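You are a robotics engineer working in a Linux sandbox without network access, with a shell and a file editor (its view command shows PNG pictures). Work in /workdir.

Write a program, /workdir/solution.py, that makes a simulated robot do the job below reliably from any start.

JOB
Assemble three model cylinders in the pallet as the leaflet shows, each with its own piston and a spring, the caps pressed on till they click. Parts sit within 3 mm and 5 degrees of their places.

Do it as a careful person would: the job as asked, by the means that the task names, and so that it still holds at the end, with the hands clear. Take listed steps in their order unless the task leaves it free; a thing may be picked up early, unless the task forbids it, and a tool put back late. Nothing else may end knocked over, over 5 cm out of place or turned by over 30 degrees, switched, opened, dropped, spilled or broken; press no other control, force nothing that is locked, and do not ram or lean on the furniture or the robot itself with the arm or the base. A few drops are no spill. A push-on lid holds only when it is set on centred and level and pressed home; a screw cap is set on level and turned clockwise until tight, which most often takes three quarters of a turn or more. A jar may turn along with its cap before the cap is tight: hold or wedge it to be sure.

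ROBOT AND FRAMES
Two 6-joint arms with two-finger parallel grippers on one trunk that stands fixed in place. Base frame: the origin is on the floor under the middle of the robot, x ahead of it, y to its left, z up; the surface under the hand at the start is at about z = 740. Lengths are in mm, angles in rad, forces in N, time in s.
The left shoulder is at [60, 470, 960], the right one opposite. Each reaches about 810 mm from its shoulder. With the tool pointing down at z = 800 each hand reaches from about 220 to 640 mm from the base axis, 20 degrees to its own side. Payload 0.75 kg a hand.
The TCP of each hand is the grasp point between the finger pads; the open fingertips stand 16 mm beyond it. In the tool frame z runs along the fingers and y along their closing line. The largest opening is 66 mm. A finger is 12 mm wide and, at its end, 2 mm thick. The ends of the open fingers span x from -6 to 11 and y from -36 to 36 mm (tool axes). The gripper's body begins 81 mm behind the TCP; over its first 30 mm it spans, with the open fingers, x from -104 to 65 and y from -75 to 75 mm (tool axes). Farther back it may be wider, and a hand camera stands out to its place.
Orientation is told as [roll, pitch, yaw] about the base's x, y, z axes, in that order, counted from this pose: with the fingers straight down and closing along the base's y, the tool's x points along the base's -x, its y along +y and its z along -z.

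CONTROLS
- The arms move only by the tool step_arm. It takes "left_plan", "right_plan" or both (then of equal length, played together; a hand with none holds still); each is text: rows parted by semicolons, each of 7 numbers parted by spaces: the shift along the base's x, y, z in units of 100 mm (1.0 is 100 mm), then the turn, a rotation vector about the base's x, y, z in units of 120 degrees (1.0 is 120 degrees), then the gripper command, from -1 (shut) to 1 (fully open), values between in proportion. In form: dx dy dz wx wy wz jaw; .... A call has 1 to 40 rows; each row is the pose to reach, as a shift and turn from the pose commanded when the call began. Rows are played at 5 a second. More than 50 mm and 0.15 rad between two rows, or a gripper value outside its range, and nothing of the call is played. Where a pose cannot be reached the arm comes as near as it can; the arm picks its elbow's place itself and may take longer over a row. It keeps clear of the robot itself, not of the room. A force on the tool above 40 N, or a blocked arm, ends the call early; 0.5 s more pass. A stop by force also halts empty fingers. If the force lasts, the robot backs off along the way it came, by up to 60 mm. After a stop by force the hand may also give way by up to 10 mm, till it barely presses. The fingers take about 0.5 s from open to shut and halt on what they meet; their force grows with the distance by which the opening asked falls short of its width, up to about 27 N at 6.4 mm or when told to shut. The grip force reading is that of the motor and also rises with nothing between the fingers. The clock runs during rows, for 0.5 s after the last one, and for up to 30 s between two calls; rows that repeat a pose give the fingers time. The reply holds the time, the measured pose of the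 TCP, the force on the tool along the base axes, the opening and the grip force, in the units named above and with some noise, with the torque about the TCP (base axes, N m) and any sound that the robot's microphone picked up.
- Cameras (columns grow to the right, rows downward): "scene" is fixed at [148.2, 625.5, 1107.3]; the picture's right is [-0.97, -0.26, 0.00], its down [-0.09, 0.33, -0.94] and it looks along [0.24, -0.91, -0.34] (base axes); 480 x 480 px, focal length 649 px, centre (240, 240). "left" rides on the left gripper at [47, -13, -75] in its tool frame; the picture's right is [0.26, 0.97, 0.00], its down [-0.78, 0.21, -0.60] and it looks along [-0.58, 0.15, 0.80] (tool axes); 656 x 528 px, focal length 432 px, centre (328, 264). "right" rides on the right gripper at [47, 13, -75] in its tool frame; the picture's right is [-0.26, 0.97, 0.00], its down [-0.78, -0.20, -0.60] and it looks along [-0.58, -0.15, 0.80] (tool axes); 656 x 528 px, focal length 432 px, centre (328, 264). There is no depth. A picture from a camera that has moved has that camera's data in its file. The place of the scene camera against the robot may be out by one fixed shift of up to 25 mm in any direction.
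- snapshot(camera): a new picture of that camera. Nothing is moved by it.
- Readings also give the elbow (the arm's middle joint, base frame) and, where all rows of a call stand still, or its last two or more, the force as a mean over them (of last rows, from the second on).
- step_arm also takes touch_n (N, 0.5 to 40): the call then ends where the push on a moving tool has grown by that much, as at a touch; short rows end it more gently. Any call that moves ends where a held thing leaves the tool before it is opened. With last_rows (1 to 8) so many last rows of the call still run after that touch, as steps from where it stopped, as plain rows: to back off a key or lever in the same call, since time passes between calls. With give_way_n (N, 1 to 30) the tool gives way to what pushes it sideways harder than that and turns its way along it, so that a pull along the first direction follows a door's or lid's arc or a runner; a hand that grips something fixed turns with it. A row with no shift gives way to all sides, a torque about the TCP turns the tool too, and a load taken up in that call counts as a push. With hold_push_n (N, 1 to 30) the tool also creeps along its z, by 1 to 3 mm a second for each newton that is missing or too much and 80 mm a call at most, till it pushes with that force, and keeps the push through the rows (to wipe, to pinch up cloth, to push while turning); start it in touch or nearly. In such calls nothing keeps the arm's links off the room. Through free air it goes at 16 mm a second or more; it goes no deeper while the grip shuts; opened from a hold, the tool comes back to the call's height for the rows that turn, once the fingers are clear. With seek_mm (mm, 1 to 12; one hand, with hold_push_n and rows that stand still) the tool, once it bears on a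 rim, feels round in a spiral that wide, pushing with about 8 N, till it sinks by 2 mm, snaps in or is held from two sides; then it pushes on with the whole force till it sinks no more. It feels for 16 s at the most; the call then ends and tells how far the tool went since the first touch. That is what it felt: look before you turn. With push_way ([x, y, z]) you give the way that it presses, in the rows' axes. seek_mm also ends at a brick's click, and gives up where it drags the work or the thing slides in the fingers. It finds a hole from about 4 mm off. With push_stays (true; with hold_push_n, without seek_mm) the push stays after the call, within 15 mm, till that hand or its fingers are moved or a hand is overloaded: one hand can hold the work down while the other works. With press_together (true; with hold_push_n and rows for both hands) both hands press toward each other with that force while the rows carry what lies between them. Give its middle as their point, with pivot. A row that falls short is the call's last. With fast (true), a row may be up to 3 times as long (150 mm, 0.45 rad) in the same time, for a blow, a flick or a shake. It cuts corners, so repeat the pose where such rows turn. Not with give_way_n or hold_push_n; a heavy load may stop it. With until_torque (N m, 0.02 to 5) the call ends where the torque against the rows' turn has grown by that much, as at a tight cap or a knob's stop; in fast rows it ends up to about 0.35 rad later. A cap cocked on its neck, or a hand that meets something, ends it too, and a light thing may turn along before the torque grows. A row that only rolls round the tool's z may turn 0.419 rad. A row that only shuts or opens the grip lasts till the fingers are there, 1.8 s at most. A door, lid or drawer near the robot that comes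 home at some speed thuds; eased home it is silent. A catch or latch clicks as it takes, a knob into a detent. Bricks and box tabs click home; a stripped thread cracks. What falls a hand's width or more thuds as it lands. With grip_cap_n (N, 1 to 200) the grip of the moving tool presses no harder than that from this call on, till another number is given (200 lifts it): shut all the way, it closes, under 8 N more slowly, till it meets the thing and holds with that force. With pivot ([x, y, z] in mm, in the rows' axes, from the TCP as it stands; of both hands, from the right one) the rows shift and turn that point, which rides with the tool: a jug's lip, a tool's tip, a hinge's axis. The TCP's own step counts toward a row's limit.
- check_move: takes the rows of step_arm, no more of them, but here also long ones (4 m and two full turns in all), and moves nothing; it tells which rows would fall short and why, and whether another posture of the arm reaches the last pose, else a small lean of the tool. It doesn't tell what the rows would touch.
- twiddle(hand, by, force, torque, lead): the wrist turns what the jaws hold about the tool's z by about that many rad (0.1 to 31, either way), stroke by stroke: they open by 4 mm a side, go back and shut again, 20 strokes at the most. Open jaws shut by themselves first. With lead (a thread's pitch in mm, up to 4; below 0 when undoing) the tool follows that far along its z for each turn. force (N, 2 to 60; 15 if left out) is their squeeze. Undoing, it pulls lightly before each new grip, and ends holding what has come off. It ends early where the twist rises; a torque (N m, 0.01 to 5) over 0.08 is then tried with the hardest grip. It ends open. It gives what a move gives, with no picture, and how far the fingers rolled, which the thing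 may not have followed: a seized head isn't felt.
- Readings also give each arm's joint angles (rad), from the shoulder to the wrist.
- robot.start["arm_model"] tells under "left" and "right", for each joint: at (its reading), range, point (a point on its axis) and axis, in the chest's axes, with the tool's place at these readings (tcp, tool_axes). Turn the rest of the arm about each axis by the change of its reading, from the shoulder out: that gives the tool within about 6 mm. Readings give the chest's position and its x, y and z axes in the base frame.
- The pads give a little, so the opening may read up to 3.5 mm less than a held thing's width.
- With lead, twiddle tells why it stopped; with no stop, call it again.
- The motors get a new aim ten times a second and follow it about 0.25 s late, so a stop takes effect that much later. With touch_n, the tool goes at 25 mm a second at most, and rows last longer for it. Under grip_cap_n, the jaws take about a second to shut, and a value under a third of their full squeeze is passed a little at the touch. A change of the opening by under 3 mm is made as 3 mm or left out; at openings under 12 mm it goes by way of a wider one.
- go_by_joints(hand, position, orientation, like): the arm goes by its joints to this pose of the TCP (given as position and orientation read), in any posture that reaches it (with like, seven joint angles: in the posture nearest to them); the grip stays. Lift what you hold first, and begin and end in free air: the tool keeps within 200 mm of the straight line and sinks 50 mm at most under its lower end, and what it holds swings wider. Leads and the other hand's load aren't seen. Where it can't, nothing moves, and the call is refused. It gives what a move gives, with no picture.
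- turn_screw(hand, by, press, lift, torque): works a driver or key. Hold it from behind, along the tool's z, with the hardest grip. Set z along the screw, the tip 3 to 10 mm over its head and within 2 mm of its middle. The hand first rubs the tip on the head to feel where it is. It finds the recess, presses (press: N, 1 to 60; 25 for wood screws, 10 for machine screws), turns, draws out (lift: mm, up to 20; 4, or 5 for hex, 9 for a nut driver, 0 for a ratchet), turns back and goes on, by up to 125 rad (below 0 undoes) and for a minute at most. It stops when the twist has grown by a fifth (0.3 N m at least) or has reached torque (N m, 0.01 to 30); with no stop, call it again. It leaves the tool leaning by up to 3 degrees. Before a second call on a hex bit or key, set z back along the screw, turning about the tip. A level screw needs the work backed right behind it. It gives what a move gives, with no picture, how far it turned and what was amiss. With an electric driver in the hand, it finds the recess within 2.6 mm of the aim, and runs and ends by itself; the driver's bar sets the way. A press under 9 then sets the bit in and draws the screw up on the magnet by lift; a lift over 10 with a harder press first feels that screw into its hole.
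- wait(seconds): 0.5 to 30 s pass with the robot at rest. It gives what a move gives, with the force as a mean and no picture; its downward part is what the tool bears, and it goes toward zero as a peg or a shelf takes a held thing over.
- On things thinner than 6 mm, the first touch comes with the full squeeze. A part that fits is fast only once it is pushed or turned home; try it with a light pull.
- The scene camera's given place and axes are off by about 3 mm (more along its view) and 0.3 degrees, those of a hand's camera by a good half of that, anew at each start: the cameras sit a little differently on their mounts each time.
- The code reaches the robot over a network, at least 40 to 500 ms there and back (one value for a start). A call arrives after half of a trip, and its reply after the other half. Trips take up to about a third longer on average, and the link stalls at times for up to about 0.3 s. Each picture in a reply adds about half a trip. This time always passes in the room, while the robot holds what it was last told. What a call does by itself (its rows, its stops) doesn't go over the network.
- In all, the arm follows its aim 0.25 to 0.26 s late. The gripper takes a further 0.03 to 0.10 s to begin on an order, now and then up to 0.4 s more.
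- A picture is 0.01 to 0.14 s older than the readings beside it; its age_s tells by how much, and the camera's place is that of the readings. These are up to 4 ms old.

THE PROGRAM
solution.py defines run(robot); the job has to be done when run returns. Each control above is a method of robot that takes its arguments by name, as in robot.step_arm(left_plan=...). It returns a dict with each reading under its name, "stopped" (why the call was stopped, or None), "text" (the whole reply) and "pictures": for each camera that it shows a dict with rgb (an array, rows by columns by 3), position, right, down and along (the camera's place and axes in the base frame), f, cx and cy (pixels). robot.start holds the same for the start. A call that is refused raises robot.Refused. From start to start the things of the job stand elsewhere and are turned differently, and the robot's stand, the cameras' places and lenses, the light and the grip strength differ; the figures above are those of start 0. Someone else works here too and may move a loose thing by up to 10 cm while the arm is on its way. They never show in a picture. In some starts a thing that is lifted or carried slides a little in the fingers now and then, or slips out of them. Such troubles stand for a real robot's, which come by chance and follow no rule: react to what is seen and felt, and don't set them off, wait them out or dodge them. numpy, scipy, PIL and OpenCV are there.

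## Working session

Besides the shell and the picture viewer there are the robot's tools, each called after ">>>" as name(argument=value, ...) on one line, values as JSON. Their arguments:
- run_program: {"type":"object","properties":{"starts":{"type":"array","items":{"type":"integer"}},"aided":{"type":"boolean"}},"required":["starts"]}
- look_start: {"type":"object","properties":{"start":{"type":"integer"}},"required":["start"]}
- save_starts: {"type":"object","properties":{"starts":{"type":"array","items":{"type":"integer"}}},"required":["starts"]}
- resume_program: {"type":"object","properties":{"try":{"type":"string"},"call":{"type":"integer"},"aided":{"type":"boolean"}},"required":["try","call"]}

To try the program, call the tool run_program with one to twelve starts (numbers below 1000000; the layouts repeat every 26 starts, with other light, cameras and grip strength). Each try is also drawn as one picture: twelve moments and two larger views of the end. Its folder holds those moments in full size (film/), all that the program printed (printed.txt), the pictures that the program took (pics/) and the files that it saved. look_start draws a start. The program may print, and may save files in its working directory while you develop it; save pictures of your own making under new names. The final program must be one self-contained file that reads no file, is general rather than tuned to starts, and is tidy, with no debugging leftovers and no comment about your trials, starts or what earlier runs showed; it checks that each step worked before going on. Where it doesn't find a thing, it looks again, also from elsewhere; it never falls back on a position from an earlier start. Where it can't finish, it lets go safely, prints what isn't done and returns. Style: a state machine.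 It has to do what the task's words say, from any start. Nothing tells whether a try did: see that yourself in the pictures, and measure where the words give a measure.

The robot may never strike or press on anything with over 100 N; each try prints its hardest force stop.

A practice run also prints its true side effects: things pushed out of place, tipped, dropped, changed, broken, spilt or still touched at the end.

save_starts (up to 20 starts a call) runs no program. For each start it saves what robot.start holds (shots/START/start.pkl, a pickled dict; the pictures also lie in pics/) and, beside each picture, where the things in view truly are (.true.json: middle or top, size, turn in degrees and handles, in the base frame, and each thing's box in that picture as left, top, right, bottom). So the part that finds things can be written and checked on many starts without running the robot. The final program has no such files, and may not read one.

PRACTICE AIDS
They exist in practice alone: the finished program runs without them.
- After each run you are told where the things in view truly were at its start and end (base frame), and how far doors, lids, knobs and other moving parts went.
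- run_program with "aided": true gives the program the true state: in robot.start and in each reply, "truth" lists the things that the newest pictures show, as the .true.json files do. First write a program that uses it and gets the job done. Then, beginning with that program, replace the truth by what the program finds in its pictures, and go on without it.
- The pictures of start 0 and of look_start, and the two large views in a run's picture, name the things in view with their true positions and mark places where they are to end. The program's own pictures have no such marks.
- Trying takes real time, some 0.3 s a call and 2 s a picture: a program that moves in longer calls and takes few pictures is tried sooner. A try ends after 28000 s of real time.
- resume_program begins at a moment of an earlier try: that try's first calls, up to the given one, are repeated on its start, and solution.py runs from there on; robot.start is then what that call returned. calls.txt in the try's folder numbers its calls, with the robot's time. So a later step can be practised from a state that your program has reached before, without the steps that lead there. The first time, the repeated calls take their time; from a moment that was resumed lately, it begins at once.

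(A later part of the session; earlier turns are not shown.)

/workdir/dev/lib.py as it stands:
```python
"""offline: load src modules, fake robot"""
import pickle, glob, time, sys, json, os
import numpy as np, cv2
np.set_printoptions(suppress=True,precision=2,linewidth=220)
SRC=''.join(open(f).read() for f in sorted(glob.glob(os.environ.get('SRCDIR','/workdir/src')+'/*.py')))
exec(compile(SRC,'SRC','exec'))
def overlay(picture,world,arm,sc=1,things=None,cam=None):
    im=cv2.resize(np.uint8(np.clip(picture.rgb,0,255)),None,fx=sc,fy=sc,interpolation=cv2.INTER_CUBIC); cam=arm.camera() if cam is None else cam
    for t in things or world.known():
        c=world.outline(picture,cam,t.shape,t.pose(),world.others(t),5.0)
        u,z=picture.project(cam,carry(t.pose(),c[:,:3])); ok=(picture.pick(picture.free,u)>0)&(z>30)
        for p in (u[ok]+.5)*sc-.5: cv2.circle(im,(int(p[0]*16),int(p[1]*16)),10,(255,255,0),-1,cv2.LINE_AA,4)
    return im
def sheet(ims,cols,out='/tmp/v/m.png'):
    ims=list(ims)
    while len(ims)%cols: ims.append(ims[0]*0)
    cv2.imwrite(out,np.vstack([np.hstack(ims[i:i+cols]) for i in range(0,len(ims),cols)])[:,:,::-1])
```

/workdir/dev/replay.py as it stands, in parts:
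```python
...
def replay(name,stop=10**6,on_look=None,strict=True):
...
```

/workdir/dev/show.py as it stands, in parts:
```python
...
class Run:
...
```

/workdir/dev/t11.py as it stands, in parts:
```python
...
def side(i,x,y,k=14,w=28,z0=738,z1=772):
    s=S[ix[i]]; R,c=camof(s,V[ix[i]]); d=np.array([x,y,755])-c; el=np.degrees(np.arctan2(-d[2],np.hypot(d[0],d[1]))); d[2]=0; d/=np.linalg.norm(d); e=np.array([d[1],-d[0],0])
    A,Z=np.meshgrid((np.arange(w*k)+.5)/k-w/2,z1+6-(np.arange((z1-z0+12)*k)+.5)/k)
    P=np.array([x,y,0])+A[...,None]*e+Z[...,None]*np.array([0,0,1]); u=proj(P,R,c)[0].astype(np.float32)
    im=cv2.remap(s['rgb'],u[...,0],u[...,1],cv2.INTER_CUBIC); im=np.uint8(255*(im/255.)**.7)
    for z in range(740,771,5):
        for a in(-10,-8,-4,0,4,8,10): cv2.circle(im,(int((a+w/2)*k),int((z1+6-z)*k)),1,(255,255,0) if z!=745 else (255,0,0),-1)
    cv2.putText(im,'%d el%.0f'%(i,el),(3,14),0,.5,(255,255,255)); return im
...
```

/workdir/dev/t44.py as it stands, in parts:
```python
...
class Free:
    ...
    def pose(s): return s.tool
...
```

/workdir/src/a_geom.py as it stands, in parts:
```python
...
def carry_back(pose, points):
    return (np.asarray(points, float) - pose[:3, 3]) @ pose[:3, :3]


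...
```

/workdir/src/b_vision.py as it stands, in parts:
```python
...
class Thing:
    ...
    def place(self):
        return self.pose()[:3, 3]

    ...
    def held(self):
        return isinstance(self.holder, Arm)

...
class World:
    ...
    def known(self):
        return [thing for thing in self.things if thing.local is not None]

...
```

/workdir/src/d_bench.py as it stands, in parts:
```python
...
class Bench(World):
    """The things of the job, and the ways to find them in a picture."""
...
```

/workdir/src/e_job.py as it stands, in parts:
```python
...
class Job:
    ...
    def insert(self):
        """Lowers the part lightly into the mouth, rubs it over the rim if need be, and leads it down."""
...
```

```bash
cd /workdir; sed -n 381,720p src/e_job.py
```

```text
    # ------------------------------------------------------------ states: fetching

    def plan(self):
        """Chooses the grip. A part that can't be fitted with any is first stood on the table."""
        if self.part.local is None:
            return self.miss
        self.takers, route = None, self.route(LEANS, 1.0, True)
        if route is None:
            self.setback("it is out of reach")
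            route = self.route(LEANS + STEEP, 1.0, False)
            if route is None and (self.nudged or slant(self.part.pose()) < 20):
                route = self.route(LEANS + STEEP, -2.5, False)
            self.nudged = route is None
            if route is None:
                return self.nudge
            self.takers = list(self.arms.values()) if route[1] in LEANS else [route[0]]
        self.arm, self.lean, self.opening = route
        return self.approach

    def nudge(self):
        """Pushes a part that the fingers can't get round into the open."""
        part, bench = self.part, self.bench
        middle, points = part.middle(), carry(part.pose(), np.vstack(part.shape.hulls))
        pushes, lowest, highest = [], points[:, 2].min() - middle[2], points[:, 2].max() - middle[2]
        for angle in np.radians(np.arange(0, 360, 30)):
            way = turn(UP * angle)[:, 0]
            gain = min(bench.clearance(points + 24 * way + 2 * UP, [part]), middle[0] + 24 * way[0] - 215, 15)
            back = middle + way * (((points - middle) @ way).min() - 7)
            if bench.clearance(points + 8 * way + 2 * UP, [part]) > -1:
                pushes += [(rise / 2 - gain, back + rise * UP, 31 * way)
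                           for rise in np.arange(0.4 * lowest, highest - 1.5, 1.5)]
        part.refuted.append(middle)
        for (_, back, push), arm in product(sorted(pushes, key=itemgetter(0)), self.nearest(middle)):
            poses = [pointing(TIP, back, arm.bearing(back) + swing, lean)
                     for swing, lean in product(SWINGS, (0, 0.45, -0.35))]
            poses = {index: pose for index, pose in enumerate(poses) if bench.room(pose, 0, []) > 0.7
                     and all(bench.room(shifted(pose, share * push), 0, [part]) > 0.7 for share in (0.3, 0.6))}
            index = self.easiest(arm, {index: shifted(pose, push) for index, pose in poses.items()}, 0, [part], 0.45)
            if index is not None:
                self.arm, arm.opening, pose = arm, 0.0, poses[index]
                self.fly(arm, raised(pose, 25))
                arm.settle(raised(pose, 25))
                arm.ease(pose, 1.3)
                arm.travel(shifted(pose, push), stride=2.5)
                part.local, self.floor, bench.views = shifted(part.pose(), push), None, []
                self.draw_back()
                break
        return self.miss

    def find_grip(self, bend):
        for margin in (1.0, -2.5):
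            self.spin = self.pick_spin(self.arm, self.lean, self.opening, bend, margin)
            if self.spin is not None:
                return True
        return False

    def approach(self):
        """Looks at the part from where the hand will come in."""
        part, arm, bench = self.part, self.arm, self.bench
        self.find_grip(0.5)
        grip = self.gripping(self.spin, self.lean)[0]
        view = shifted(grip, grip[:3, :3] @ [10, 0, -60])
        arm.opening = WIDE
        self.fly(arm, raised(view, max(0, CARRY - 10 - carry(view, TIP)[2])))
        seen = bench.look(arm)[1]
        if part not in seen and not bench.find_fallen(arm, part, part.middle(), 10, self.floor):
            part.refuted.append(part.middle())
            return self.miss
        if self.find_grip(0.35):
            return self.pick
        self.setback("it is out of the fingers' reach")
        return self.plan

    def pick(self):
        """Grips the part across its axis."""
        part, arm, bench = self.part, self.arm, self.bench
        arm.opening = self.opening
        grip = self.gripping(self.spin, self.lean)[0]
        top = part.place()[2] - part.shape.lowest(-part.pose()[2, 2])
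        way = unit(UP - grip[2, 1] * grip[:3, 1])
        above = shifted(grip, way * (top + 9 - carry(grip, TIP)[2]) / way[2])
        self.go_over(arm, above)
        arm.settle(above)
        if part not in bench.look(arm)[1] and not part.refuted:
            part.refuted.append(part.middle())
            return self.miss
        grip = self.gripping(self.spin, self.lean)[0]
        arm.ease(grip, 1.3)
        for _ in range(2):
            if np.linalg.norm(arm.pose()[:3, 3] - grip[:3, 3]) > 1.0:
                arm.settle(grip, 1.4)
        arm.grip(0)
        if not self.holds():
            part.refuted.append(part.middle())
            self.let_go(self.opening if arm.gap < self.opening - 6 else WIDE)
            return self.miss
        held = np.linalg.inv(arm.pose()) @ part.pose()
        held[1, 3] -= carry(held, UP * (part.shape.height - handling(part).bite))[1]
        bench.put(part, arm.pose() @ held, HELD, arm)
        part.refuted, self.search, self.floor, self.taken_at, self.inserted = [], [], None, grip, False
        return self.lift

    def lift(self):
        arm = self.arm
        arm.travel(raised(arm.goal, 25), stride=10)
        if not self.holds():
            return self.recover
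        self.sees_held(self.bench.look(arm)[0])
        return self.set_down if self.takers else self.bring

    def bring(self):
        """Carries the part to over its place, and looks at both."""
        part, arm, bench = self.part, self.arm, self.bench
        if not self.can_fit():
            return self.put_aside
        self.make_way(arm)
        self.go_round(arm, placing(part.local, self.seat(handling(part).mouth + 27), self.heading))
        if not self.holds():
            return self.recover
        picture, seen = bench.look(arm)
        if not self.sees_held(picture):
            return self.put_aside
        if self.hosts[part] not in seen and bench.pallet not in seen:
            self.setback("the pallet is not to be seen")
            arm.travel(raised(arm.goal, 90))
            picture, seen = bench.look(arm)
            if bench.pallet not in seen:
                bench.find_fixture(picture, arm, bench.pallet, bench.pallet.place(), 110)
            return self.bring
        return self.align

    def can_fit(self):
        """Whether the part, as it now sits in the fingers, can be put in its place."""
        self.heading = self.place_heading(self.arm, self.part.local, 0.3)
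        return self.heading is not None and -5 < np.degrees(lean_in(self.part.local)) < 36

    def put_aside(self):
        """A part that sits badly in the fingers is put down, to be gripped anew."""
        self.setback("it would not stay straight in the fingers")
        self.takers = [self.arm]
        return self.set_down

    def set_down(self):
        """Stands the part on a free place, or lets it rock upright there."""
        part, arm, bench = self.part, self.arm, self.bench
        self.fly(arm, raised(self.setting_down(), 25))
        self.sees_held(bench.look(arm)[0])
        pose = self.setting_down()
        self.go_over(arm, raised(pose, 8))
        arm.settle(raised(pose, 8))
        if not self.holds():
            return self.recover
        arm.ease(raised(pose, -1), 1.3)
        ground = bench.ground(part.middle()[None])[0]
        stands = slant(part.pose()) < 6 and part.place()[2] < ground + 4
        bench.put(part, frame(np.r_[part.middle()[:2], ground]), STANDING / [15, 15, 1, 1, 1, 1])
        self.let_go()
        bench.look(arm)
        return self.choose if part in self.failed else self.plan if stands else self.examine

    # ------------------------------------------------------------ states: fitting

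    def aimed(self, height):
        """The tool's pose that has the part at this height on its axis; after misses, beside it."""
        return placing(self.part.local, self.seat(height) + 0.8 * AIMS[self.misses % len(AIMS)], self.heading)

    def align(self):
        """Brings the part to rest just over the mouth, by eye."""
        part, arm, bench = self.part, self.arm, self.bench
        if not self.can_fit():
            return self.put_aside
        hover = handling(part).mouth + 5
        self.go_over(arm, self.aimed(hover + 3))
        for attempt in range(4):
            arm.settle(self.aimed(hover))
            if not self.holds():
                return self.recover
            if not self.sees_held(bench.look(arm)[0]):
                break
            miss = twist_between(arm.pose(), self.aimed(hover))
            if np.linalg.norm(miss[:2]) < 1.1 + 0.3 * attempt and np.linalg.norm(miss[3:]) < 0.03:
                return self.insert
            if np.linalg.norm(miss * METRIC) > 12:
                break
        self.setback("it could not be lined up")
        return self.bring

    def insert(self):
        """Lowers the part lightly into the mouth, rubs it over the rim if need be, and leads it down."""
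        arm, how = self.arm, handling(self.part)
        inward = -unit((self.seat(0) - arm.shoulder) * [1, 1, 0])
        arm.goal = self.aimed(how.mouth + 5)
        arm.travel(self.aimed(how.entered - 3), stride=1.2)
        for pull in (2.5, 0.0):
            if self.height() > how.entered:
                arm.ease(shifted(self.aimed(how.entered - 2.5), pull * inward), 1.4)
        if self.height() > how.entered or level_distance(self.part.place(), self.seat(0)) > 3.0:
            self.misses += 1
            self.setback("it would not go in")
            arm.travel(self.aimed(how.mouth + 7), stride=5)
            return self.align
        if how.release < how.entered:
            arm.ease(placing(self.part.local, self.seat(how.release), self.heading), 1.3)
        return self.release

    def seat_part(self):
        """Takes it that the part has come to rest in its place, till a look tells better."""
        part, self.clicks = self.part, self.arm.clicks
        if part.shape.kind == "cap":
            self.bench.put(part, frame(self.seat(CAP_ON_SPRING)), PERCHED, self.hosts[part])
        else:
            self.bench.put(part, frame(self.seat(handling(part).home)), SEATED, self.hosts[part])

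    def release(self):
        self.seat_part()
        self.inserted = True
        self.let_go()
        return self.verify

    def sunk(self):
        """Whether the part's top is where it can be when the part is down in its pocket or bore."""
        how, length = handling(self.part), self.part.shape.height
        off = carry(self.part.pose(), UP * length) - self.seat(how.home + length)
        return -4 < off[2] < max(2.5, how.release + 3 - how.home) and np.hypot(*off[:2]) < 4.5

    def sees_placed(self, picture, least):
        """Whether the part shows in its place, with at least this score, or plainly on the rim."""
        part, arm, bench, how = self.part, self.arm, self.bench, handling(self.part)
        shifts = np.vstack([grid(5 if self.height() + rise > how.mouth - 5 else 1, 1.0) + UP * rise
                            for rise in np.arange(-3, how.mouth - how.home + 5, 1.5)])
        before, present = bench.remember(), bench.score(picture, arm, part)
        score = bench.reconsider(picture, arm, part, shifts, grid(0.2, 0.2))
        if score > least if self.sunk() else score > max(how.plain, PLAIN) and self.height() > how.home:
            return True
        bench.restore(before)
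        return present > least

    def verify(self):
        """Looks whether the part sits in its place. One that hangs on the rim is picked again."""
        part, arm, bench = self.part, self.arm, self.bench
        how = handling(part)
        for swing, share in ((None, 1.0), (0.6, 1.0), (-0.6, 0.72 if self.inserted else 1.0)):
            picture = bench.look(arm)[0] if swing is None else self.inspect([arm], self.seat(how.mouth), 130, swing)[1]
            if picture and self.sees_placed(picture, share * how.plain):
                break
        else:
            return self.miss
        capping = part.shape.kind == "cap"
        clicked = self.height() < how.home + 1.6 and (arm.clicks > self.clicks or self.presses > 1)
        if self.sunk() and (clicked or not capping):
            self.done.append(part)
            return self.choose
        if capping and level_distance(part.place(), self.seat(0)) < 1.5 and slant(part.pose()) < 5:
            return self.press
        self.setback("it would not sit in its place")
        bench.put(part, part.pose(), HELD)
        self.floor = self.seat(how.mouth - 1)[2]
        return self.plan

    def press(self):
        """Presses the cap home with the fingertips, harder and harder till it clicks."""
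        part, arm, bench = self.part, self.arm, self.bench
        self.presses += 1
        if self.presses > 4:
            raise Unfinished("it would not click")

        def top(height):
            return self.seat(height + part.shape.height)
        for lean in np.radians([8, 12, 16, 20, 24, 28]):
            pose = pointing(TOE, top(CAP_ON_SPRING), arm.bearing(top(0)), lean)
            if arm.reaches(pose, 0.45):
                break
        arm.opening = 16.0
        self.go_over(arm, raised(pose, 8))
        arm.settle(raised(pose, 6))
        bench.look(arm)
        arm.ease(frame(top(CAP_ON_SPRING - 1.5) - pose[:3, :3] @ TOE, pose[:3, :3]))
        bench.put(part, frame(self.seat(handling(part).home + 1)), PERCHED, self.hosts[part])
        for force in range(8, 39, 4):
            arm.push(force)
            if arm.clicks > self.clicks or arm.force > 33:
                break
        for share in (0.4, -0.1):
            arm.push(share * force)
        self.draw_back()
        return self.verify

    # ------------------------------------------------------------ states: mishaps and the end

    def recover(self):
        """After a stopped move or a slip: rises, and goes on from how things now are."""
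        part, arm = self.part, self.arm
        self.bench.views = []
        arm.grip(arm.opening)
        if part is not None and part.held() and not self.holds():
            if level_distance(part.place(), self.seat(0)) < 35:
                self.seat_part()
            else:
                part.forget()
        if arm.goal[2, 3] < CARRY + 40:
            arm.travel(raised(arm.goal, 25), stride=10)
        if part is None:
            return self.finish if self.failed else self.survey
        if part in self.failed:
            return self.give_up
        if part in self.done:
            return self.choose
        self.setback("the hand was stopped again and again")
        if part.held():
            return self.set_down if self.takers else self.bring
        arm.grip(WIDE)
        return self.verify if part.holder is not None else self.plan

    def give_up(self):
        """Leaves the part safely on the table, and goes on with the other cylinders."""
        if self.part is None:
            return self.finish
        if not self.part.held():
            return self.choose
        self.takers = [self.arm]
        return self.set_down

    def finish(self):
        for arm in self.arms.values():
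            arm.opening = WIDE
            self.park(arm)
        return self.report

    def report(self):
        for part in self.hosts:
            if part not in self.done:
                reason = self.failed.get(part) or self.failed.get(None) or "an earlier step is not done"
                print("Not done: the %s is not fitted (%s)." % (part.name, reason))
        if len(self.done) == len(self.hosts):
            print("All three cylinders are assembled.")


def run(robot):
    Job(robot).run()
```

```bash
cd /workdir; cat dev/hook.py; cat dev/replay.py; cat dev/t44.py; cat dev/t45.py; cat dev/t42.py; ls runs | tail -50
```

```text
# ================================================================ development hook
import pickle, time, traceback, os
np.set_printoptions(suppress=True, precision=2, linewidth=220)
LOG, LOOKS, SAVES = [], [], {}
OUT = open('log.txt', 'w')
def say(*a): print(*a, file=OUT, flush=True)
def shout(*a): say(*a); print(*a)
class Spy:
    def __init__(s, robot):
        s.r = robot; s.start = robot.start; s.Refused = robot.Refused; LOG.append(('start', {}, dict(robot.start))); s.t = 0; s.truth = None
    def __getattr__(s, n):
        def f(**k):
            r = getattr(s.r, n)(**k); r = dict(r)
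            if 'pictures' in r and r['pictures']:
                keep = dict(r, pictures={c: {a: b for a, b in p.items() if a != 'rgb'} for c, p in r['pictures'].items()})
            else: keep = r
            LOG.append((n, k, keep)); s.t = r.get('t', s.t)
            if r.get('stopped') or r.get('heard'): (say if r.get('heard') == 'snap' and not r.get('stopped') else shout)('   !! #%d' % (len(LOG) - 1), r.get('stopped'), r.get('heard'))
            return r
        return f
def hooked(robot, body):
    spy = Spy(robot); job = Job(spy); scores = {}
    refine, fit, look, play, ease, push, recon, setback = Bench.refine, World.fit, Bench.look, Arm.play, Arm.ease, Arm.push, Bench.reconsider, Job.setback
    rec = []
    def refine2(s, picture, camera, thing, pose, reach):
        r = refine(s, picture, camera, thing, pose, reach); scores[thing.name] = r[1]; rec.append(r[1]); return r
    agreed = {}
    def record(s, arm):
        LOOKS.append(dict(i=max(i for i, c in enumerate(LOG) if c[0] == 'snapshot'), side=arm.side, cam=arm.camera(), mount=arm.mount, gap=arm.gap, tool=arm.pose(), error=arm.error.copy(), state=job.now, part=job.part and job.part.name,
                          poses={t.name: t.pose() for t in s.known()}, held=[t.name for t in s.known() if t.held()], scores=dict(scores), agreed=dict(agreed)))
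    def fit2(s, picture, arm, guesses, span=4.0):
        r = fit(s, picture, arm, guesses, span); agreed.update({t.name: v for t, v in r.items()}); record(s, arm)
        return r
    tracks = []; match = Bench.agreement
    def match2(s, *a):
        r = match(s, *a); tracks[:] = tracks + [r] if r not in tracks else tracks; return r
    Bench.agreement = match2
    def where():
        p = job.part
        return ' off' + str((p.place() - job.seat(0)).round(1)) + ' sl%.1f' % slant(p.pose()) if p.holder is not None and not job.takers else ''
    def look2(s, arm):
        scores.clear(); agreed.clear(); tracks.clear(); before = job.part is not None and job.part.local is not None and job.part.local.copy()
        r = look(s, arm); p = job.part; txt = ''
        if p is not None and p.local is not None:
            h = job.hosts[p]
            txt = 'part s%.2f a%.2f host s%.2f a%.2f' % (scores.get(p.name, -1), agreed.get(p.name, -1), scores.get(h.name, -1), agreed.get(h.name, -1))
            d = twist_between(before, p.local); txt += ' d' + str(np.r_[d[:3], np.degrees(d[3:5])].round(1)) + where()
        if len(tracks) > 1: txt += ' RELOC%s %.2f>%.2f' % ('*' if tracks[1] > max(tracks[0] + .12, .45) else '', *tracks)
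        say('   look #%d %s n%d gap %.1f %s' % (len(LOG) - 1, arm.side[0], len(r[1]), arm.gap, txt))
        return r
    def recon2(s, picture, arm, part, shifts, turns):
        before = part.local.copy(); rec.clear(); r = recon(s, picture, arm, part, shifts, turns); d = twist_between(before, part.local); scores[part.name] = r; record(s, arm)
        if np.abs(d).max() > 1e-9: say('   MOVED #%d %s %s %.2f->%.2f d%s%s' % (len(LOG) - 1, job.now, part.name, rec[0], rec[2], np.r_[d[:3], np.degrees(d[3:5])].round(1), where()))
        else: say('   same %.2f %.2f (%.2f %.2f)' % (rec[0], rec[2], rec[1], rec[3]))
        return r
    def play2(s, path, **k):
        q0 = s.q
        try: play(s, path, **k)
        finally: LOG[-1][2].update(q0=q0, q=s.q, cmd=s.command, side=s.side, last=path[-1], peak=path[-2] if len(path) > 1 else None, goal=s.goal, pose=s.pose(), kind=traceback.extract_stack()[-2].name)
    def ease2(s, *a):
        ease(s, *a)
        say('   ease #%d err' % (len(LOG) - 1), (s.pose()[:3, 3] - s.goal[:3, 3]).round(1), 'F%.0f' % s.force, where() if job.part.held() else '')
    travel = Arm.travel
    def travel2(s, *a, **k):
        travel(s, *a, **k)
        if k.get('stride') == 1.2: say('   glide #%d err' % (len(LOG) - 1), (s.pose()[:3, 3] - s.goal[:3, 3]).round(1), 'F%.0f' % s.force, where() if job.part.held() else '')
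    Arm.travel = travel2
    fallen = Bench.find_fallen
    def fallen2(s, arm, part, *a, **k):
        t0 = time.process_time(); n = len(LOOKS); r = fallen(s, arm, part, *a, **k); del LOOKS[n:]; record(s, arm)
        T = [(t['centre'], t['tilt']) for t in LOG[LOOKS[-1]['i']][2].get('truth', []) if part.shape.kind in t['name'] and (t['tilt'] > 3 or r and level_distance(np.array(t['centre']), part.middle()) < 20)]
        say('   FALLEN #%d %s %.0fs' % (len(LOG) - 1, job.now, time.process_time() - t0), r and (part.middle().round().tolist(), round(slant(part.pose()))), T)
        return r
    Bench.find_fallen = fallen2
    down = Job.setting_down
    def down2(s):
        t0 = time.process_time(); r = down(s); p = r @ s.part.local
        say('   down %.1fs lam %.0f tool %.0f head %.0f tilt %.0f at' % (time.process_time() - t0, np.degrees(lean_in(s.part.local)), 180 - slant(r), np.degrees(np.arctan2(-r[0, 1], r[1, 1])), slant(p)), p[:3, 3].round(), 'low %.0f' % (p[2, 3] + s.part.shape.lowest(p[2, 2]))); return r
    Job.setting_down = down2
    def push2(s, force):
        push(s, force); say('   push #%d %.0f F%.1f toe' % (len(LOG) - 1, force, s.force), (carry(s.pose(), TOE) - job.seat(0)).round(1))
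    def setback2(s, reason):
        if reason != 'it is out of reach': say('   SETBACK #%d %s %s: %s' % (len(LOG) - 1, job.now, job.part.name, reason))
        setback(s, reason)
    Bench.refine, World.fit, Bench.look, Arm.play, Arm.ease, Arm.push, Bench.reconsider, Job.setback = refine2, fit2, look2, play2, ease2, push2, recon2, setback2
    job.now = None
    for name in STATES:
        def wrap(name, f):
            def g(*a):
                job.now = name
                say('%s #%d t=%.0f %s' % (name, len(LOG) - 1, spy.t, (job.part.name if job.part else '') if name == 'plan' else
                      '%s lean %.0f open %.0f aside %s sl%.0f' % (job.arm.side, np.degrees(job.lean), job.opening, job.takers and len(job.takers), slant(job.part.pose())) if name == 'approach' else ''))
                if name in ('choose', 'plan', 'miss', 'recover'): SAVES[len(LOG) - 1] = freeze(job)
                return f(*a)
            return g
        if hasattr(job, name): setattr(job, name, wrap(name, getattr(job, name)))
    try: body(job, spy)
    except Exception: shout(traceback.format_exc())
    finally:
        say(';'.join('%s %s' % (t.name, t.place().round(1)) for t in job.bench.known())); print('calls %d t %.0f cpu %.0f' % (len(LOG), spy.t, time.process_time()), {k: open('log.txt').read().count(k) for k in ('SETBACK', 'MOVED', 'FALLEN', 'set_down')})
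        pickle.dump(LOG, open('log.pkl', 'wb')); pickle.dump(LOOKS, open('looks.pkl', 'wb')); pickle.dump(SAVES, open('saves.pkl', 'wb'))
def freeze(job):
    b = job.bench; import copy
    return copy.deepcopy(dict(cov=b.cov, pockets=b.pockets, centre=b.centre, done=[p.name for p in job.done], part=job.part and job.part.name, arm=job.arm.side, state=job.now,
                things={t.name: (t.local, t.holder and (t.holder.side if t.held() else t.holder.name), t.last_place) for t in b.things},
                arms={s: {k: vars(v) if k == 'droop' else v for k, v in vars(a).items() if k not in ('robot', 'world')} for s, a in job.arms.items()}))
def thaw(job, S):
    b = job.bench; b.cov = S['cov']; b.pockets = S['pockets']; b.centre = S.get('centre', S['things']['pallet'][0][:3, 3].copy()); N = {t.name: t for t in b.things}; N.update(job.arms)
    job.done = [N[n] for n in S['done']]; job.part = N.get(S['part']); job.arm = N[S['arm']]
    for n, (l, h, last) in S['things'].items(): N[n].local, N[n].holder, N[n].last_place = l, h and N[h], last
    for s, v in S['arms'].items(): v = dict(v); vars(job.arms[s].droop).update(v.pop('droop')); vars(job.arms[s]).update(v)
STATES = 'survey find_pallet choose miss hunt examine plan nudge approach pick lift bring put_aside set_down align insert release verify press recover give_up finish'.split()
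def run(robot):
    hooked(robot, lambda job, spy: job.run())
"""open-loop replay of a recorded run through the present src: follows the recorded snapshots"""
from show import *
class End(Exception): pass
class Player:
    class Refused(Exception): pass
    def __init__(s,r,stop):
        s.r=r; s.start=r.L[0][2]; s.i=0; s.stop=stop; s.last=s.start; s.job=None
    def step_arm(s,**k):
        L=s.r.L
        if s.i+1<len(L) and L[s.i+1][0]=='step_arm' and list(L[s.i+1][1])==list(k): s.i+=1; s.last=L[s.i][2]; return s.last
        return dict(s.last,stopped=None,heard=None)
    def snapshot(s,camera):
        L=s.r.L
        while s.i+1<len(L) and L[s.i+1][0]!='snapshot': s.i+=1; s.last=L[s.i][2]
        s.i+=1
        if s.i>=len(L) or s.i>s.stop: raise End('end')
        if L[s.i][1]['camera']!=camera: raise End('diverged at %d'%s.i)
        s.job.arms[camera].read(dict(s.last,heard=None))
        return dict(pictures={camera:s.r.shot(s.i)})
def replay(name,stop=10**6,on_look=None,strict=True):
    r=Run(name); p=Player(r,stop); job=Job(p); p.job=job; job.now=None
    look=job.bench.look
    def look2(arm):
        out=look(arm)
        if strict and p.i in r.looks and r.looks[p.i]['state']!=job.now: raise End('state %s not %s at %d'%(job.now,r.looks[p.i]['state'],p.i))
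        if on_look: on_look(job,p,arm,*out)
        return out
    job.bench.look=look2
    for n in 'survey find_pallet choose miss hunt examine plan nudge approach pick lift bring put_aside set_down align insert release verify press recover give_up finish'.split():
        def wrap(n,f):
            def g(*a): job.now=n; return f(*a)
            return g
        setattr(job,n,wrap(n,getattr(job,n)))
    try: job.run(); why='done'
    except End as e: why=str(e)
    return r,job,p,why
def overlay(job,arm,pic,px=656,txt=''):
    b=job.bench; cam=arm.camera(); z=px/656
    im=cv2.resize(np.uint8(255*(pic.rgb/255)**.8),None,fx=z,fy=z,interpolation=cv2.INTER_CUBIC)
    for t in b.known():
        cv=b.outline(pic,cam,t.shape,t.pose(),b.others(t),6.0); u,zz=pic.project(cam,carry(t.pose(),cv[:,:3])); u=u[(pic.pick(pic.free,u)>0)&(zz>20)]
        for q in (u+.5)*z-.5: cv2.circle(im,(int(q[0]*16),int(q[1]*16)),12,(255,255,0) if t is job.part else (0,255,0),-1,cv2.LINE_AA,4)
    cv2.putText(im,txt,(3,14),0,.45,(255,0,255)); return im
if __name__=='__main__':
    def on(job,p,arm,pic,seen):
        b=job.bench; sc={t.name[:9]:round(b.refine(pic,arm.camera(),t,t.pose(),.6)[1],2) for t in b.known() if b.in_view(pic,arm.camera(),t.shape,t.pose())>.3}
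        t=job.part if job.part and job.part.local is not None else b.known()[0] if b.known() else None
        print(p.i,job.now,arm.side[0],len(seen),sc,t and b.doubt(t,arm)[:3].round(1),'err',(arm.pose()[:3,3]-arm.chain(arm.q)[0][:3,3]).round(1),np.degrees(turn_between(arm.chain(arm.q)[0],arm.pose())).round(1))
    print(replay(sys.argv[1],int(sys.argv[2]),on)[3])
"""true camera poses from truth; saves (name, side, i, q, true tool pose, information)"""
from replay import *
class Free:
    def __init__(s,b,tool,mount): s.slot=b.enrol(s,np.r_[[12.]*3,[.04]*3]); s.tool=tool; s.mount=mount
    def camera(s): return s.tool@s.mount
    def pose(s): return s.tool
    def correct(s,c): s.tool=nudged(s.tool,c)
    def sensitivity(s,size): m=np.zeros((6,size)); m[:,s.slot]=np.eye(6); return m
def true_things(r,i,b):
    T=r.L[i][2].get('truth',[]); out=[]
    for t in T:
        n=t['name']; c=np.array(t['centre'],float)
        if t.get('tilt',0)>2 or c[2]>790: continue
        yaw=np.radians(t.get('yaw',-90)+90)
        if 'tray' in n: out.append((b.trays[n.split()[0]],frame([*c[:2],TABLE],turn(UP*yaw))))
        elif 'pallet' in n: out.append((b.pallet,frame([*c[:2],TABLE],turn(UP*yaw))))
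        else:
            kind='body' if 'body' in n else 'piston' if 'piston' in n else 'cap' if 'cap' in n else 'spring' if 'return' in n else None
            if kind: out.append((kind,c))
    return out
if __name__=='__main__':
  res=[]
  for name in sys.argv[3:]:
    r=Run(name); rob=Player(r,0); job=Job(rob)
    for i,k in sorted(r.looks.items()):
        if i>int(sys.argv[2]) or not k['poses']: continue
        b=Bench(); pic=Picture(r.shot(i)); pic.hide_fingers(k['mount'],k['gap']); N={t.name:t for t in b.things}; pairs=[]
        for a,c in true_things(r,i,b):
            if isinstance(a,str):
                near=[(np.linalg.norm(carry(p,N[n].shape.middle)-c),n) for n,p in k['poses'].items() if N[n].shape.kind==a and n not in k['held']]
                if near and min(near)[0]<24:
                    t=N[min(near)[1]]; z=k['poses'][t.name][2,3]; z=min((740,745,755,757,760,776),key=lambda v:abs(v-z)); b.put(t,frame([*c[:2],z]),np.r_[.3,.3,.1,0,0,0]); pairs.append(t)
            elif a.name in k['poses']: b.put(a,c,np.r_[.3,.3,.05,0,0,.004]); pairs.append(a)
        pairs=[t for t in pairs if b.in_view(pic,k['cam'],t.shape,k['poses'][t.name])>.25]
        if not pairs: continue
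        t=min(pairs,key=lambda t:np.linalg.norm(t.place()-k['cam'][:3,3])); arm=Free(b,shifted(k['tool'],(t.place()-k['poses'][t.name][:3,3])*[1,1,0]),k['mount'])
        best=None; start=b.remember()
        for yaw in(0,.03,-.03):
            b.restore(start); c=t.place(); arm.tool=frame(c)@frame(axes=turn(UP*yaw))@frame(-c)@arm.tool
            cam=arm.camera(); shifts=np.vstack([grid(26,1.3)+UP*z for z in range(-21,22,3)])
            tot=sum(pic.scores(cam,posed(x.pose(),cv),PLAIN_PATCH,shifts,2.5) for x in pairs for cv in[b.outline(pic,cam,x.shape,x.pose(),b.others(x),12.)] if len(cv)>5)
            arm.tool=shifted(arm.tool,-shifts[np.argmax(tot)])
            for span in(9.,5.): b.cov=start[0].copy(); ag=b.fit(pic,arm,{x:x.pose() for x in pairs},span)
            q=np.mean([ag.get(x,0) for x in pairs])
            if best is None or q>best[0]+.03: best=(q,arm.tool,b.cov[np.ix_(arm.slot,arm.slot)])
        A=job.arms[k['side']]; A.read(next(c[2] for c in r.L[i::-1] if k['side']+'_position' in c[2]))
        res.append(dict(name=name,side=k['side'],i=i,state=k['state'],q=A.q,true=best[1],cov=best[2],quality=best[0],n=len(pairs),est=k['tool'],held=bool(k['held'])))
  pickle.dump(res,open(sys.argv[1],'wb'))
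from replay import *
for f in sys.argv[1:]:
  R=pickle.load(open(f,'rb'))
  for name in sorted({x['name'] for x in R}):
    job=Job(Player(Run(name),0))
    for x in R:
        if x['name']!=name or x['side']!='right': continue
        A=job.arms[x['side']]; d=twist_between(A.chain(x['q'])[0],x['true']); e=twist_between(x['est'],x['true'])
        print(name[-6:],x['i'],x['state'][:6],'q%.2f n%d'%(x['quality'],x['n']),'q',x['q'].round(1),'true-read',d[:3].round(1),np.degrees(d[3:]).round(1),'true-est',e[:3].round(1),np.degrees(e[3:]).round(1),'sd%.1f'%np.degrees(np.sqrt(np.diag(x['cov'])[3:].max())))
"""replay: quality of looks, relocations"""
from replay import *
for name in sys.argv[2:]:
    Q=[];out=[]
    def on(job,p,arm,pic,seen):
        a,b,s=job.bench.note
        took=b is not None and b>max(a+.12,.45)
        if s>.15: Q.append(b if took else a)
        if took or (s>.15 and a<.45): out.append('%d%s%s %.2f>%.2f%s'%(p.i,arm.side[0],job.now[:4],a,b,'*' if took else ''))
    t0=time.time(); r,job,p,why=replay(name,int(sys.argv[1]),on)
    print(name,why,'n%d q %.2f min %.2f'%(len(Q),np.mean(Q),np.min(Q)),'%.0fs'%(time.time()-t0),' | '.join(out),flush=True)
009_start10
009_start3
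009_start9
010_start10
010_start14
010_start5
011_start10
011_start14
011_start21
011_start3
012_start10
012_start14
012_start2
012_start21
013_start12
013_start7
014_start0
014_start1
015_start1
016_start11
016_start4
017_start6
018_start13
018_start8
019_start15
019_start16
019_start17
019_start18
019_start19
019_start20
020_start22
020_start23
021_start23
021_start24
022_start127
022_start230
022_start25
022_start333
022_start42
022_start436
022_start46
022_start539
023_start1060
023_start1165
023_start25
023_start333
023_start640
023_start745
023_start850
023_start955
```

```bash
cd /workdir; cat dev/show.py; head -30 runs/023_start1165/log.txt; python3 - <<'E'
import sys; sys.path.insert(0,'dev')
from show import *
r=Run('023_start1165')
print(sorted(r.looks)[:12])
print([ (t['name'],t['centre'],t.get('yaw'),t.get('size')) for t in r.L[0][2]['truth'] if 'tray' in t['name'] or 'pallet' in t['name']])
E
```

```text
"""show.py run cols half px idx... : crops round the current part (or whole picture if half=0); idx may end in r for raw"""
import sys; sys.path.insert(0,'/workdir/dev')
from lib import *
class Run:
    def __init__(s,name):
        s.dir=glob.glob('/workdir/runs/%s*'%name)[0]; s.L=pickle.load(open(s.dir+'/log.pkl','rb')); s.looks={k['i']:k for k in pickle.load(open(s.dir+'/looks.pkl','rb'))}
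        s.files=sorted(glob.glob(s.dir+'/pics/*.png')); s.files=[f for f in s.files if not f.split('/')[-1].startswith('000_')]
        s.files.sort(key=lambda f:int(f.split('/')[-1].split('_')[0]))
        s.snaps=[i for i,c in enumerate(s.L) if c[0]=='snapshot']; s.files=s.files[-len(s.snaps):]
    def rgb(s,i): return cv2.imread(s.files[s.snaps.index(i)])[:,:,::-1].copy()
    def shot(s,i): return dict(list(s.L[i][2]['pictures'].values())[0],rgb=s.rgb(i))
    def setup(s,i):
        k=s.looks[i]; b=Bench(); pic=Picture(s.shot(i)); pic.hide_fingers(k['mount'],k['gap'])
        for t in b.things:
            if t.name in k['poses']: b.put(t,k['poses'][t.name],RESTING)
        return k,b,pic
    def crop(s,i,half,px,raw=False,name=None,gamma=1.0):
        k,b,pic=s.setup(i); cam=k['cam']; N={t.name:t for t in b.things}
        if half:
            t=N[name or k['part']]; c=t.place()+UP*t.shape.height/2; d=carry_back(cam,c)[2]; u=pic.project(cam,c)[0]; z=px/(2*half*pic.f/d); M=np.array([[z,0,px/2-z*u[0]],[0,z,px/2-z*u[1]]]); size=(px,px)
        else: z=px/656; M=np.array([[z,0,0],[0,z,0]]); size=(px,int(528*z))
        im=cv2.warpAffine(np.uint8(255*(s.rgb(i)/255)**gamma),M,size,flags=cv2.INTER_CUBIC)
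        for t in [] if raw else b.known():
            cv=b.outline(pic,cam,t.shape,t.pose(),b.others(t),4.0); u,zz=pic.project(cam,carry(t.pose(),cv[:,:3])); u=u[(pic.pick(pic.free,u)>0)&(zz>20)]
            for p in u@M[:,:2].T+M[:,2]: cv2.circle(im,(int(p[0]*16),int(p[1]*16)),12,(255,255,0) if t.name==k['part'] else (0,255,0),-1,cv2.LINE_AA,4)
        cv2.putText(im,'%d %s'%(i,k['state']),(3,14),0,.45,(255,0,255)); return im
if __name__=='__main__':
    r=Run(sys.argv[1]); sheet([r.crop(int(a.rstrip('r')),float(sys.argv[3]),int(sys.argv[4]),a.endswith('r'),gamma=.8) for a in sys.argv[5:]],int(sys.argv[2]))
survey #0 t=0 
   look #3 l n0 gap 66.0 
   look #6 l n1 gap 66.0 
   look #8 l n7 gap 66.0 
   look #11 r n0 gap 66.0 
   look #14 r n1 gap 66.0 
   look #16 r n7 gap 66.0 
find_pallet #16 t=68 
   look #18 r n3 gap 66.0  RELOC 0.48>0.51
   look #20 r n5 gap 66.0 
   look #22 r n6 gap 66.0 
choose #22 t=84 
plan #22 t=84 red body
approach #22 t=84 left lean 15 open 52 aside None sl0
   look #25 l n4 gap 66.0 part s0.77 a0.82 host s-1.00 a-1.00 d[-0.3  1.2 -0.  -0.   0. ]
pick #25 t=96 
   look #28 l n3 gap 52.0 part s0.87 a0.72 host s-1.00 a-1.00 d[ 0.3 -0.  -0.  -0.   0. ]
   ease #29 err [ 1.6 -0.4  0.9] F1 
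lift #31 t=124 
   look #33 l n3 gap 38.8 part s0.81 a0.73 host s-1.00 a-1.00 d[-0.3 -0.   0.4  0.3  0.1] off[ 26.3 126.1  27.7] sl0.4
   same 0.83 0.83 (0.68 0.68)
bring #33 t=126 
   look #35 l n2 gap 38.8 part s0.81 a0.73 host s0.41 a0.92 d[-0.1  0.   0.1 -0.  -0.1] off[ 2.8 -4.9 55.5] sl0.4
   same 0.81 0.81 (0.68 0.69)
align #35 t=133 
   look #38 l n2 gap 38.8 part s0.80 a0.75 host s0.47 a0.89 d[-0.   0.   0.   0.1 -0. ] off[-0.3 -0.1 28.4] sl0.2
   same 0.80 0.80 (0.60 0.60)
insert #38 t=143 
   glide #39 err [-0.2  0.   0.2] F3  off[-0.1 -0.2 19.2] sl0.4
   ease #40 err [ 0.8 -0.5  1.2] F4  off[ 0.8 -0.7 14.7] sl0.4
[3, 6, 8, 11, 14, 16, 18, 20, 22, 25, 28, 33]
[('assembly pallet', [378.0, -140.0, 752.0], -90.0, [224.0, 100.0, 24.0]), ('blue parts tray', [373.0, 102.0, 746.0], -88.0, [185.0, 150.0, 12.0])]
```

```bash
cd /workdir; python3 dev/show.py 023_start1165 2 0 800 11r 11 3r 14
```

```text
(no output)
```

View /tmp/v/m.png

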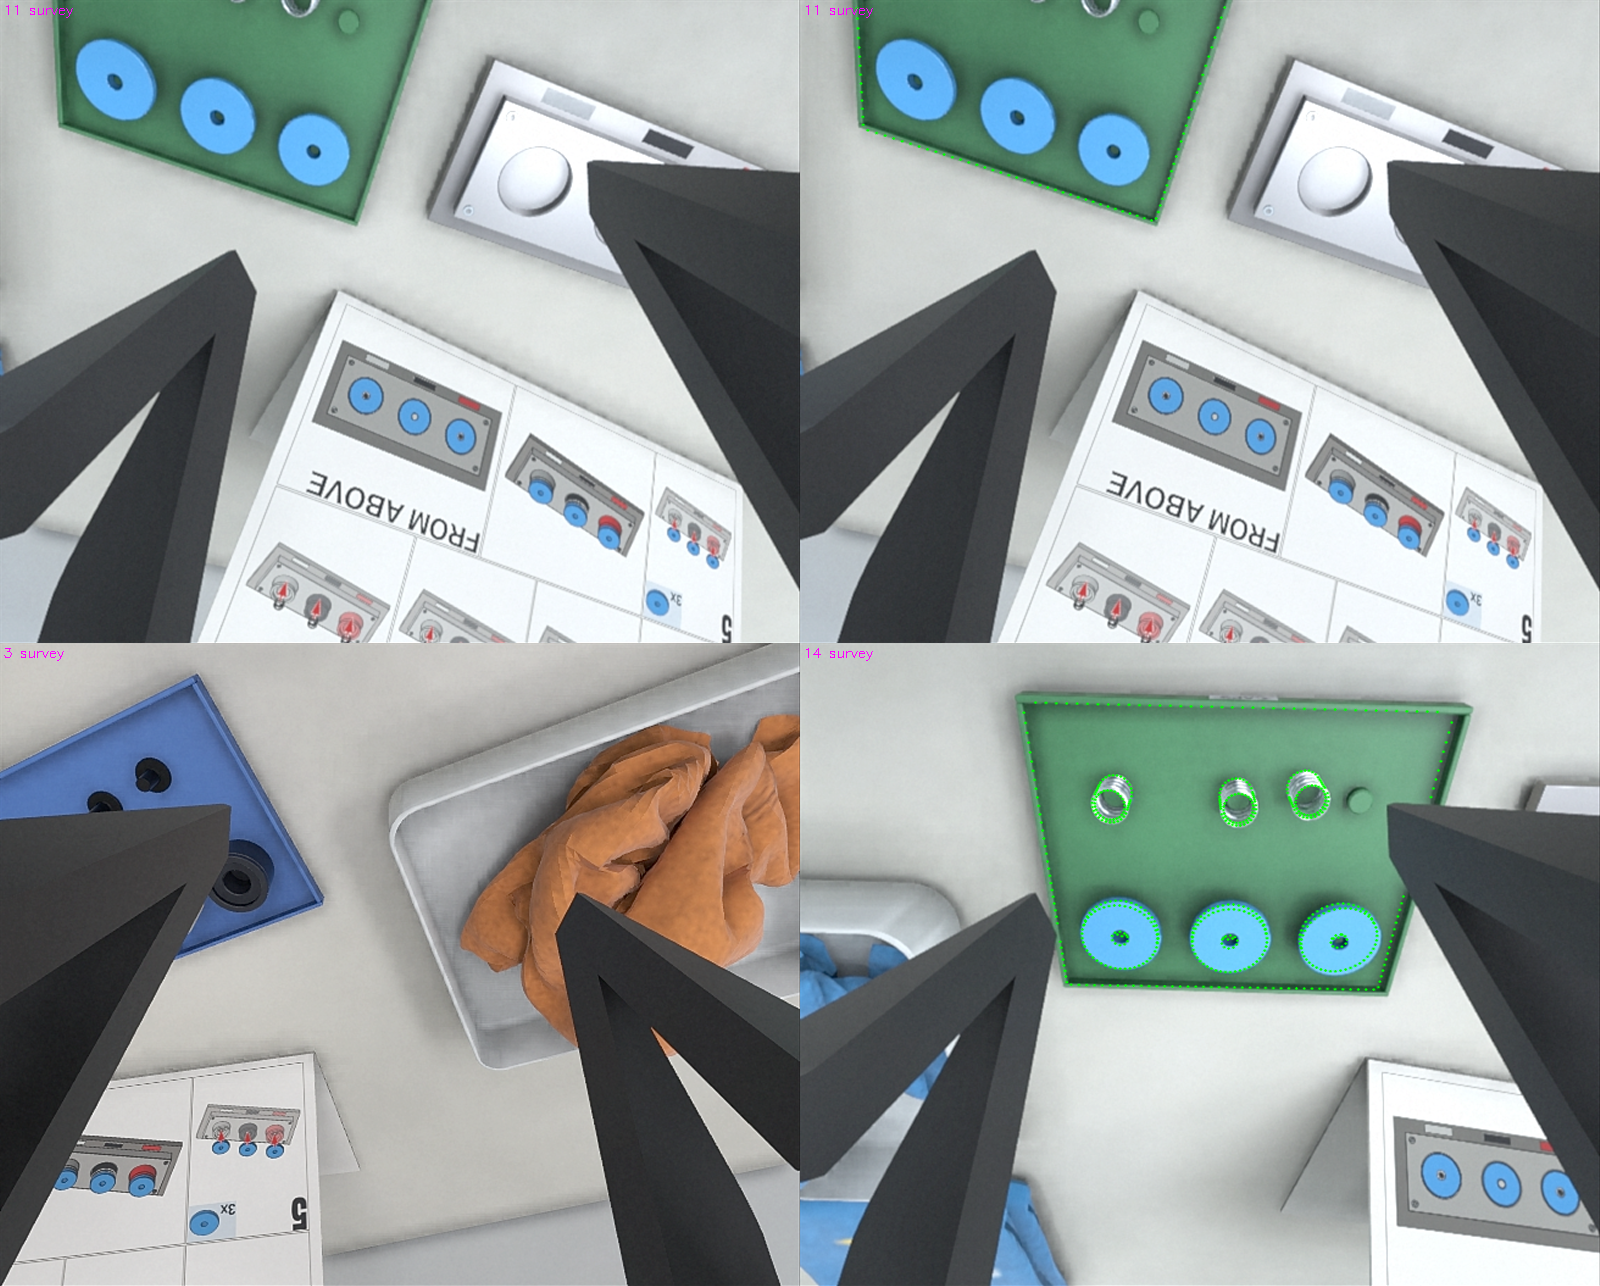

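```bash
cd /workdir; cp -r src src_v4; cat dev/lib.py; cat dev/ed.py; cat > dev/t42.py <<'E'
"""replay: quality of looks, innovations, relocations"""
from replay import *
for name in sys.argv[2:]:
    Q=[];out=[];J=[];tr=[];st={}
    ag=Bench.agreement; lk=Bench.look
    def ag2(s,*a):
        r=ag(s,*a)
        if r not in tr: tr.append(r)
        return r
    def lk2(s,arm):
        tr.clear(); rel={t:carry_back(arm.pose(),t.place()) for t in s.known() if not t.held()}
        r=lk(s,arm); near=[t for t in r[1] if t in rel]
        st['jump']=0
        if near:
            t=min(near,key=lambda t:np.linalg.norm(rel[t])); st['jump']=np.linalg.norm(carry_back(arm.pose(),t.place())-rel[t])
        return r
    Bench.agreement=ag2; Bench.look=lk2
    def on(job,p,arm,pic,seen):
        if not tr: return
        a=tr[0]; b=tr[1] if len(tr)>1 else None
        took=b is not None and b>max(a+.12,.45)
        Q.append(b if took else a); J.append(st['jump'])
        if took or a<.5 or st['jump']>7: out.append('%d%s%s %.2f>%.2f%s j%.0f'%(p.i,arm.side[0],job.now[:4],a,b or 0,'*' if took else '',st['jump']))
    t0=time.time(); r,job,p,why=replay(name,int(sys.argv[1]),on); Bench.agreement=ag; Bench.look=lk
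    T={}
    for c in r.L:
        for t in c[2].get('truth',[]): T.setdefault(t['name'],t)
    E=[]
    for f,n in zip(job.bench.fixtures,('blue parts tray','green parts tray','assembly pallet')):
        if n in T and f.local is not None: E.append('%.0f,%.0f,%.1f'%(*(f.place()-T[n]['centre'])[:2],np.degrees(np.arctan2(f.local[1,0],f.local[0,0]))-T[n]['yaw']-90))
    print(name[4:],why[:22],'n%d q %.2f min %.2f jump %.1f'%(len(Q),np.mean(Q),np.min(Q),np.mean(J)),'fix',' '.join(E),'||',' | '.join(out),flush=True)
E
R1="023_start1165 022_start333 022_start230 022_start127 023_start25 023_start333 023_start640 023_start745"; R2="023_start850 023_start955 023_start1060 022_start42 022_start46 022_start436 022_start539 022_start25"
time ( (OMP_NUM_THREADS=1 python3 dev/t42.py 110 $R1 > /tmp/a1.txt 2>&1 &  OMP_NUM_THREADS=1 python3 dev/t42.py 110 $R2 > /tmp/a2.txt 2>&1; wait) ); cat /tmp/a1.txt /tmp/a2.txt
```

```text
"""offline: load src modules, fake robot"""
import pickle, glob, time, sys, json, os
import numpy as np, cv2
np.set_printoptions(suppress=True,precision=2,linewidth=220)
SRC=''.join(open(f).read() for f in sorted(glob.glob(os.environ.get('SRCDIR','/workdir/src')+'/*.py')))
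exec(compile(SRC,'SRC','exec'))
def overlay(picture,world,arm,sc=1,things=None,cam=None):
    im=cv2.resize(np.uint8(np.clip(picture.rgb,0,255)),None,fx=sc,fy=sc,interpolation=cv2.INTER_CUBIC); cam=arm.camera() if cam is None else cam
    for t in things or world.known():
        c=world.outline(picture,cam,t.shape,t.pose(),world.others(t),5.0)
        u,z=picture.project(cam,carry(t.pose(),c[:,:3])); ok=(picture.pick(picture.free,u)>0)&(z>30)
        for p in (u[ok]+.5)*sc-.5: cv2.circle(im,(int(p[0]*16),int(p[1]*16)),10,(255,255,0),-1,cv2.LINE_AA,4)
    return im
def sheet(ims,cols,out='/tmp/v/m.png'):
    ims=list(ims)
    while len(ims)%cols: ims.append(ims[0]*0)
    cv2.imwrite(out,np.vstack([np.hstack(ims[i:i+cols]) for i in range(0,len(ims),cols)])[:,:,::-1])
def edit(f,pairs):
    f=f if '/' in f else '/workdir/src/'+f
    s=open(f).read()
    for a,b in pairs:
        assert s.count(a)==1,(f,a,s.count(a))
        s=s.replace(a,b)
    open(f,'w').write(s)
def swap(f,start,end,new):
    f=f if '/' in f else '/workdir/src/'+f
    s=open(f).read(); assert s.count(start)==1,(start,s.count(start)); i=s.index(start); j=len(s) if end is None else s.index(end,i+1)
    open(f,'w').write(s[:i]+new+s[j:])
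start1165 end n12 q 0.68 min 0.48 jump 5.7 fix 2,3,0.9 13,-2,1.3 14,15,2.0 || 18rfind 0.48>0.51 j6 | 47rappr 0.00>0.57* j26 | 50rpick 0.54>0.66* j7
start333 diverged at 49 n9 q 0.81 min 0.70 jump 3.1 fix 3,1,0.2 9,-1,0.2 7,1,0.3 || 46rappr 0.20>0.85* j13
start230 end n26 q 0.74 min 0.61 jump 2.6 fix 9,-1,-1.0 6,-7,-0.6 7,-3,-0.5 || 24rappr 0.27>0.75* j12 | 90lset_ 0.53>0.78* j8
start127 state set_down not ali n12 q 0.70 min 0.26 jump 2.5 fix 8,2,1.1 12,-5,0.6 10,2,0.5 || 25lappr 0.53>0.83* j7 | 28lpick 0.26>0.00 j1 | 41llift 0.54>0.67* j0
start25 end n22 q 0.75 min 0.61 jump 1.5 fix 5,1,-0.3 2,-2,1.0 4,-1,-0.2 || 
start333 end n21 q 0.79 min 0.70 jump 1.7 fix 0,1,-0.0 3,-0,0.1 3,0,0.1 || 
start640 end n23 q 0.78 min 0.64 jump 2.6 fix 2,-0,-0.2 1,-2,-0.2 1,-1,-0.2 || 54rappr 0.72>0.00 j9
start745 end n22 q 0.78 min 0.67 jump 1.6 fix 0,2,0.0 3,-0,0.3 2,1,0.3 || 18rfind 0.55>0.90* j7
start850 end n22 q 0.77 min 0.29 jump 2.9 fix 2,-4,-0.6 -4,27,-0.4 -1,-4,-0.6 || 14rsurv 0.67>0.00 j11 | 18rfind 0.83>0.00 j8 | 20rappr 0.82>0.00 j18 | 50rlift 0.29>0.32 j0 | 69lappr 0.32>0.29 j4
start955 end n23 q 0.77 min 0.50 jump 1.5 fix 3,3,0.7 9,1,0.8 6,3,0.7 || 103lbrin 0.50>0.49 j1 | 106lalig 0.45>0.65* j1
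start1060 end n30 q 0.66 min 0.26 jump 3.1 fix 4,4,0.1 8,1,0.3 6,2,0.5 || 18rfind 0.82>0.00 j16 | 23lappr 0.48>0.73* j4 | 51llift 0.34>0.75* j2 | 53lbrin 0.26>0.36 j5 | 57lbrin 0.32>0.32 j0 | 61lbrin 0.27>0.36 j0 | 65lbrin 0.34>0.31 j1 | 67lbrin 0.33>0.77* j12 | 69lbrin 0.00>0.80* j12 | 92lbrin 0.50>0.48 j1 | 95lalig 0.48>0.49 j1
start42 end n25 q 0.79 min 0.69 jump 1.9 fix -5,2,-0.1 -5,-0,0.2 -4,0,-0.0 || 18rsurv 0.79>0.00 j13
start46 state align not verify n20 q 0.73 min 0.42 jump 1.7 fix 0,5,0.6 5,3,0.8 3,3,0.7 || 18rfind 0.80>0.00 j16 | 32llift 0.42>0.43 j0
start436 end n25 q 0.75 min 0.43 jump 1.8 fix 1,3,0.9 6,2,0.7 4,3,0.5 || 18rfind 0.77>0.00 j19 | 57llift 0.47>0.46 j0 | 59lbrin 0.43>0.41 j2
start539 state hunt not lift at n11 q 0.84 min 0.70 jump 1.6 fix 3,1,0.3 4,-2,0.5 4,1,0.2 || 
start25 end n19 q 0.73 min 0.34 jump 1.5 fix 4,-0,-0.4 1,-2,1.0 4,-2,-0.3 || 56rlift 0.34>0.33 j0
real	7m49.795s
user	15m5.527s
sys	0m17.014s
```

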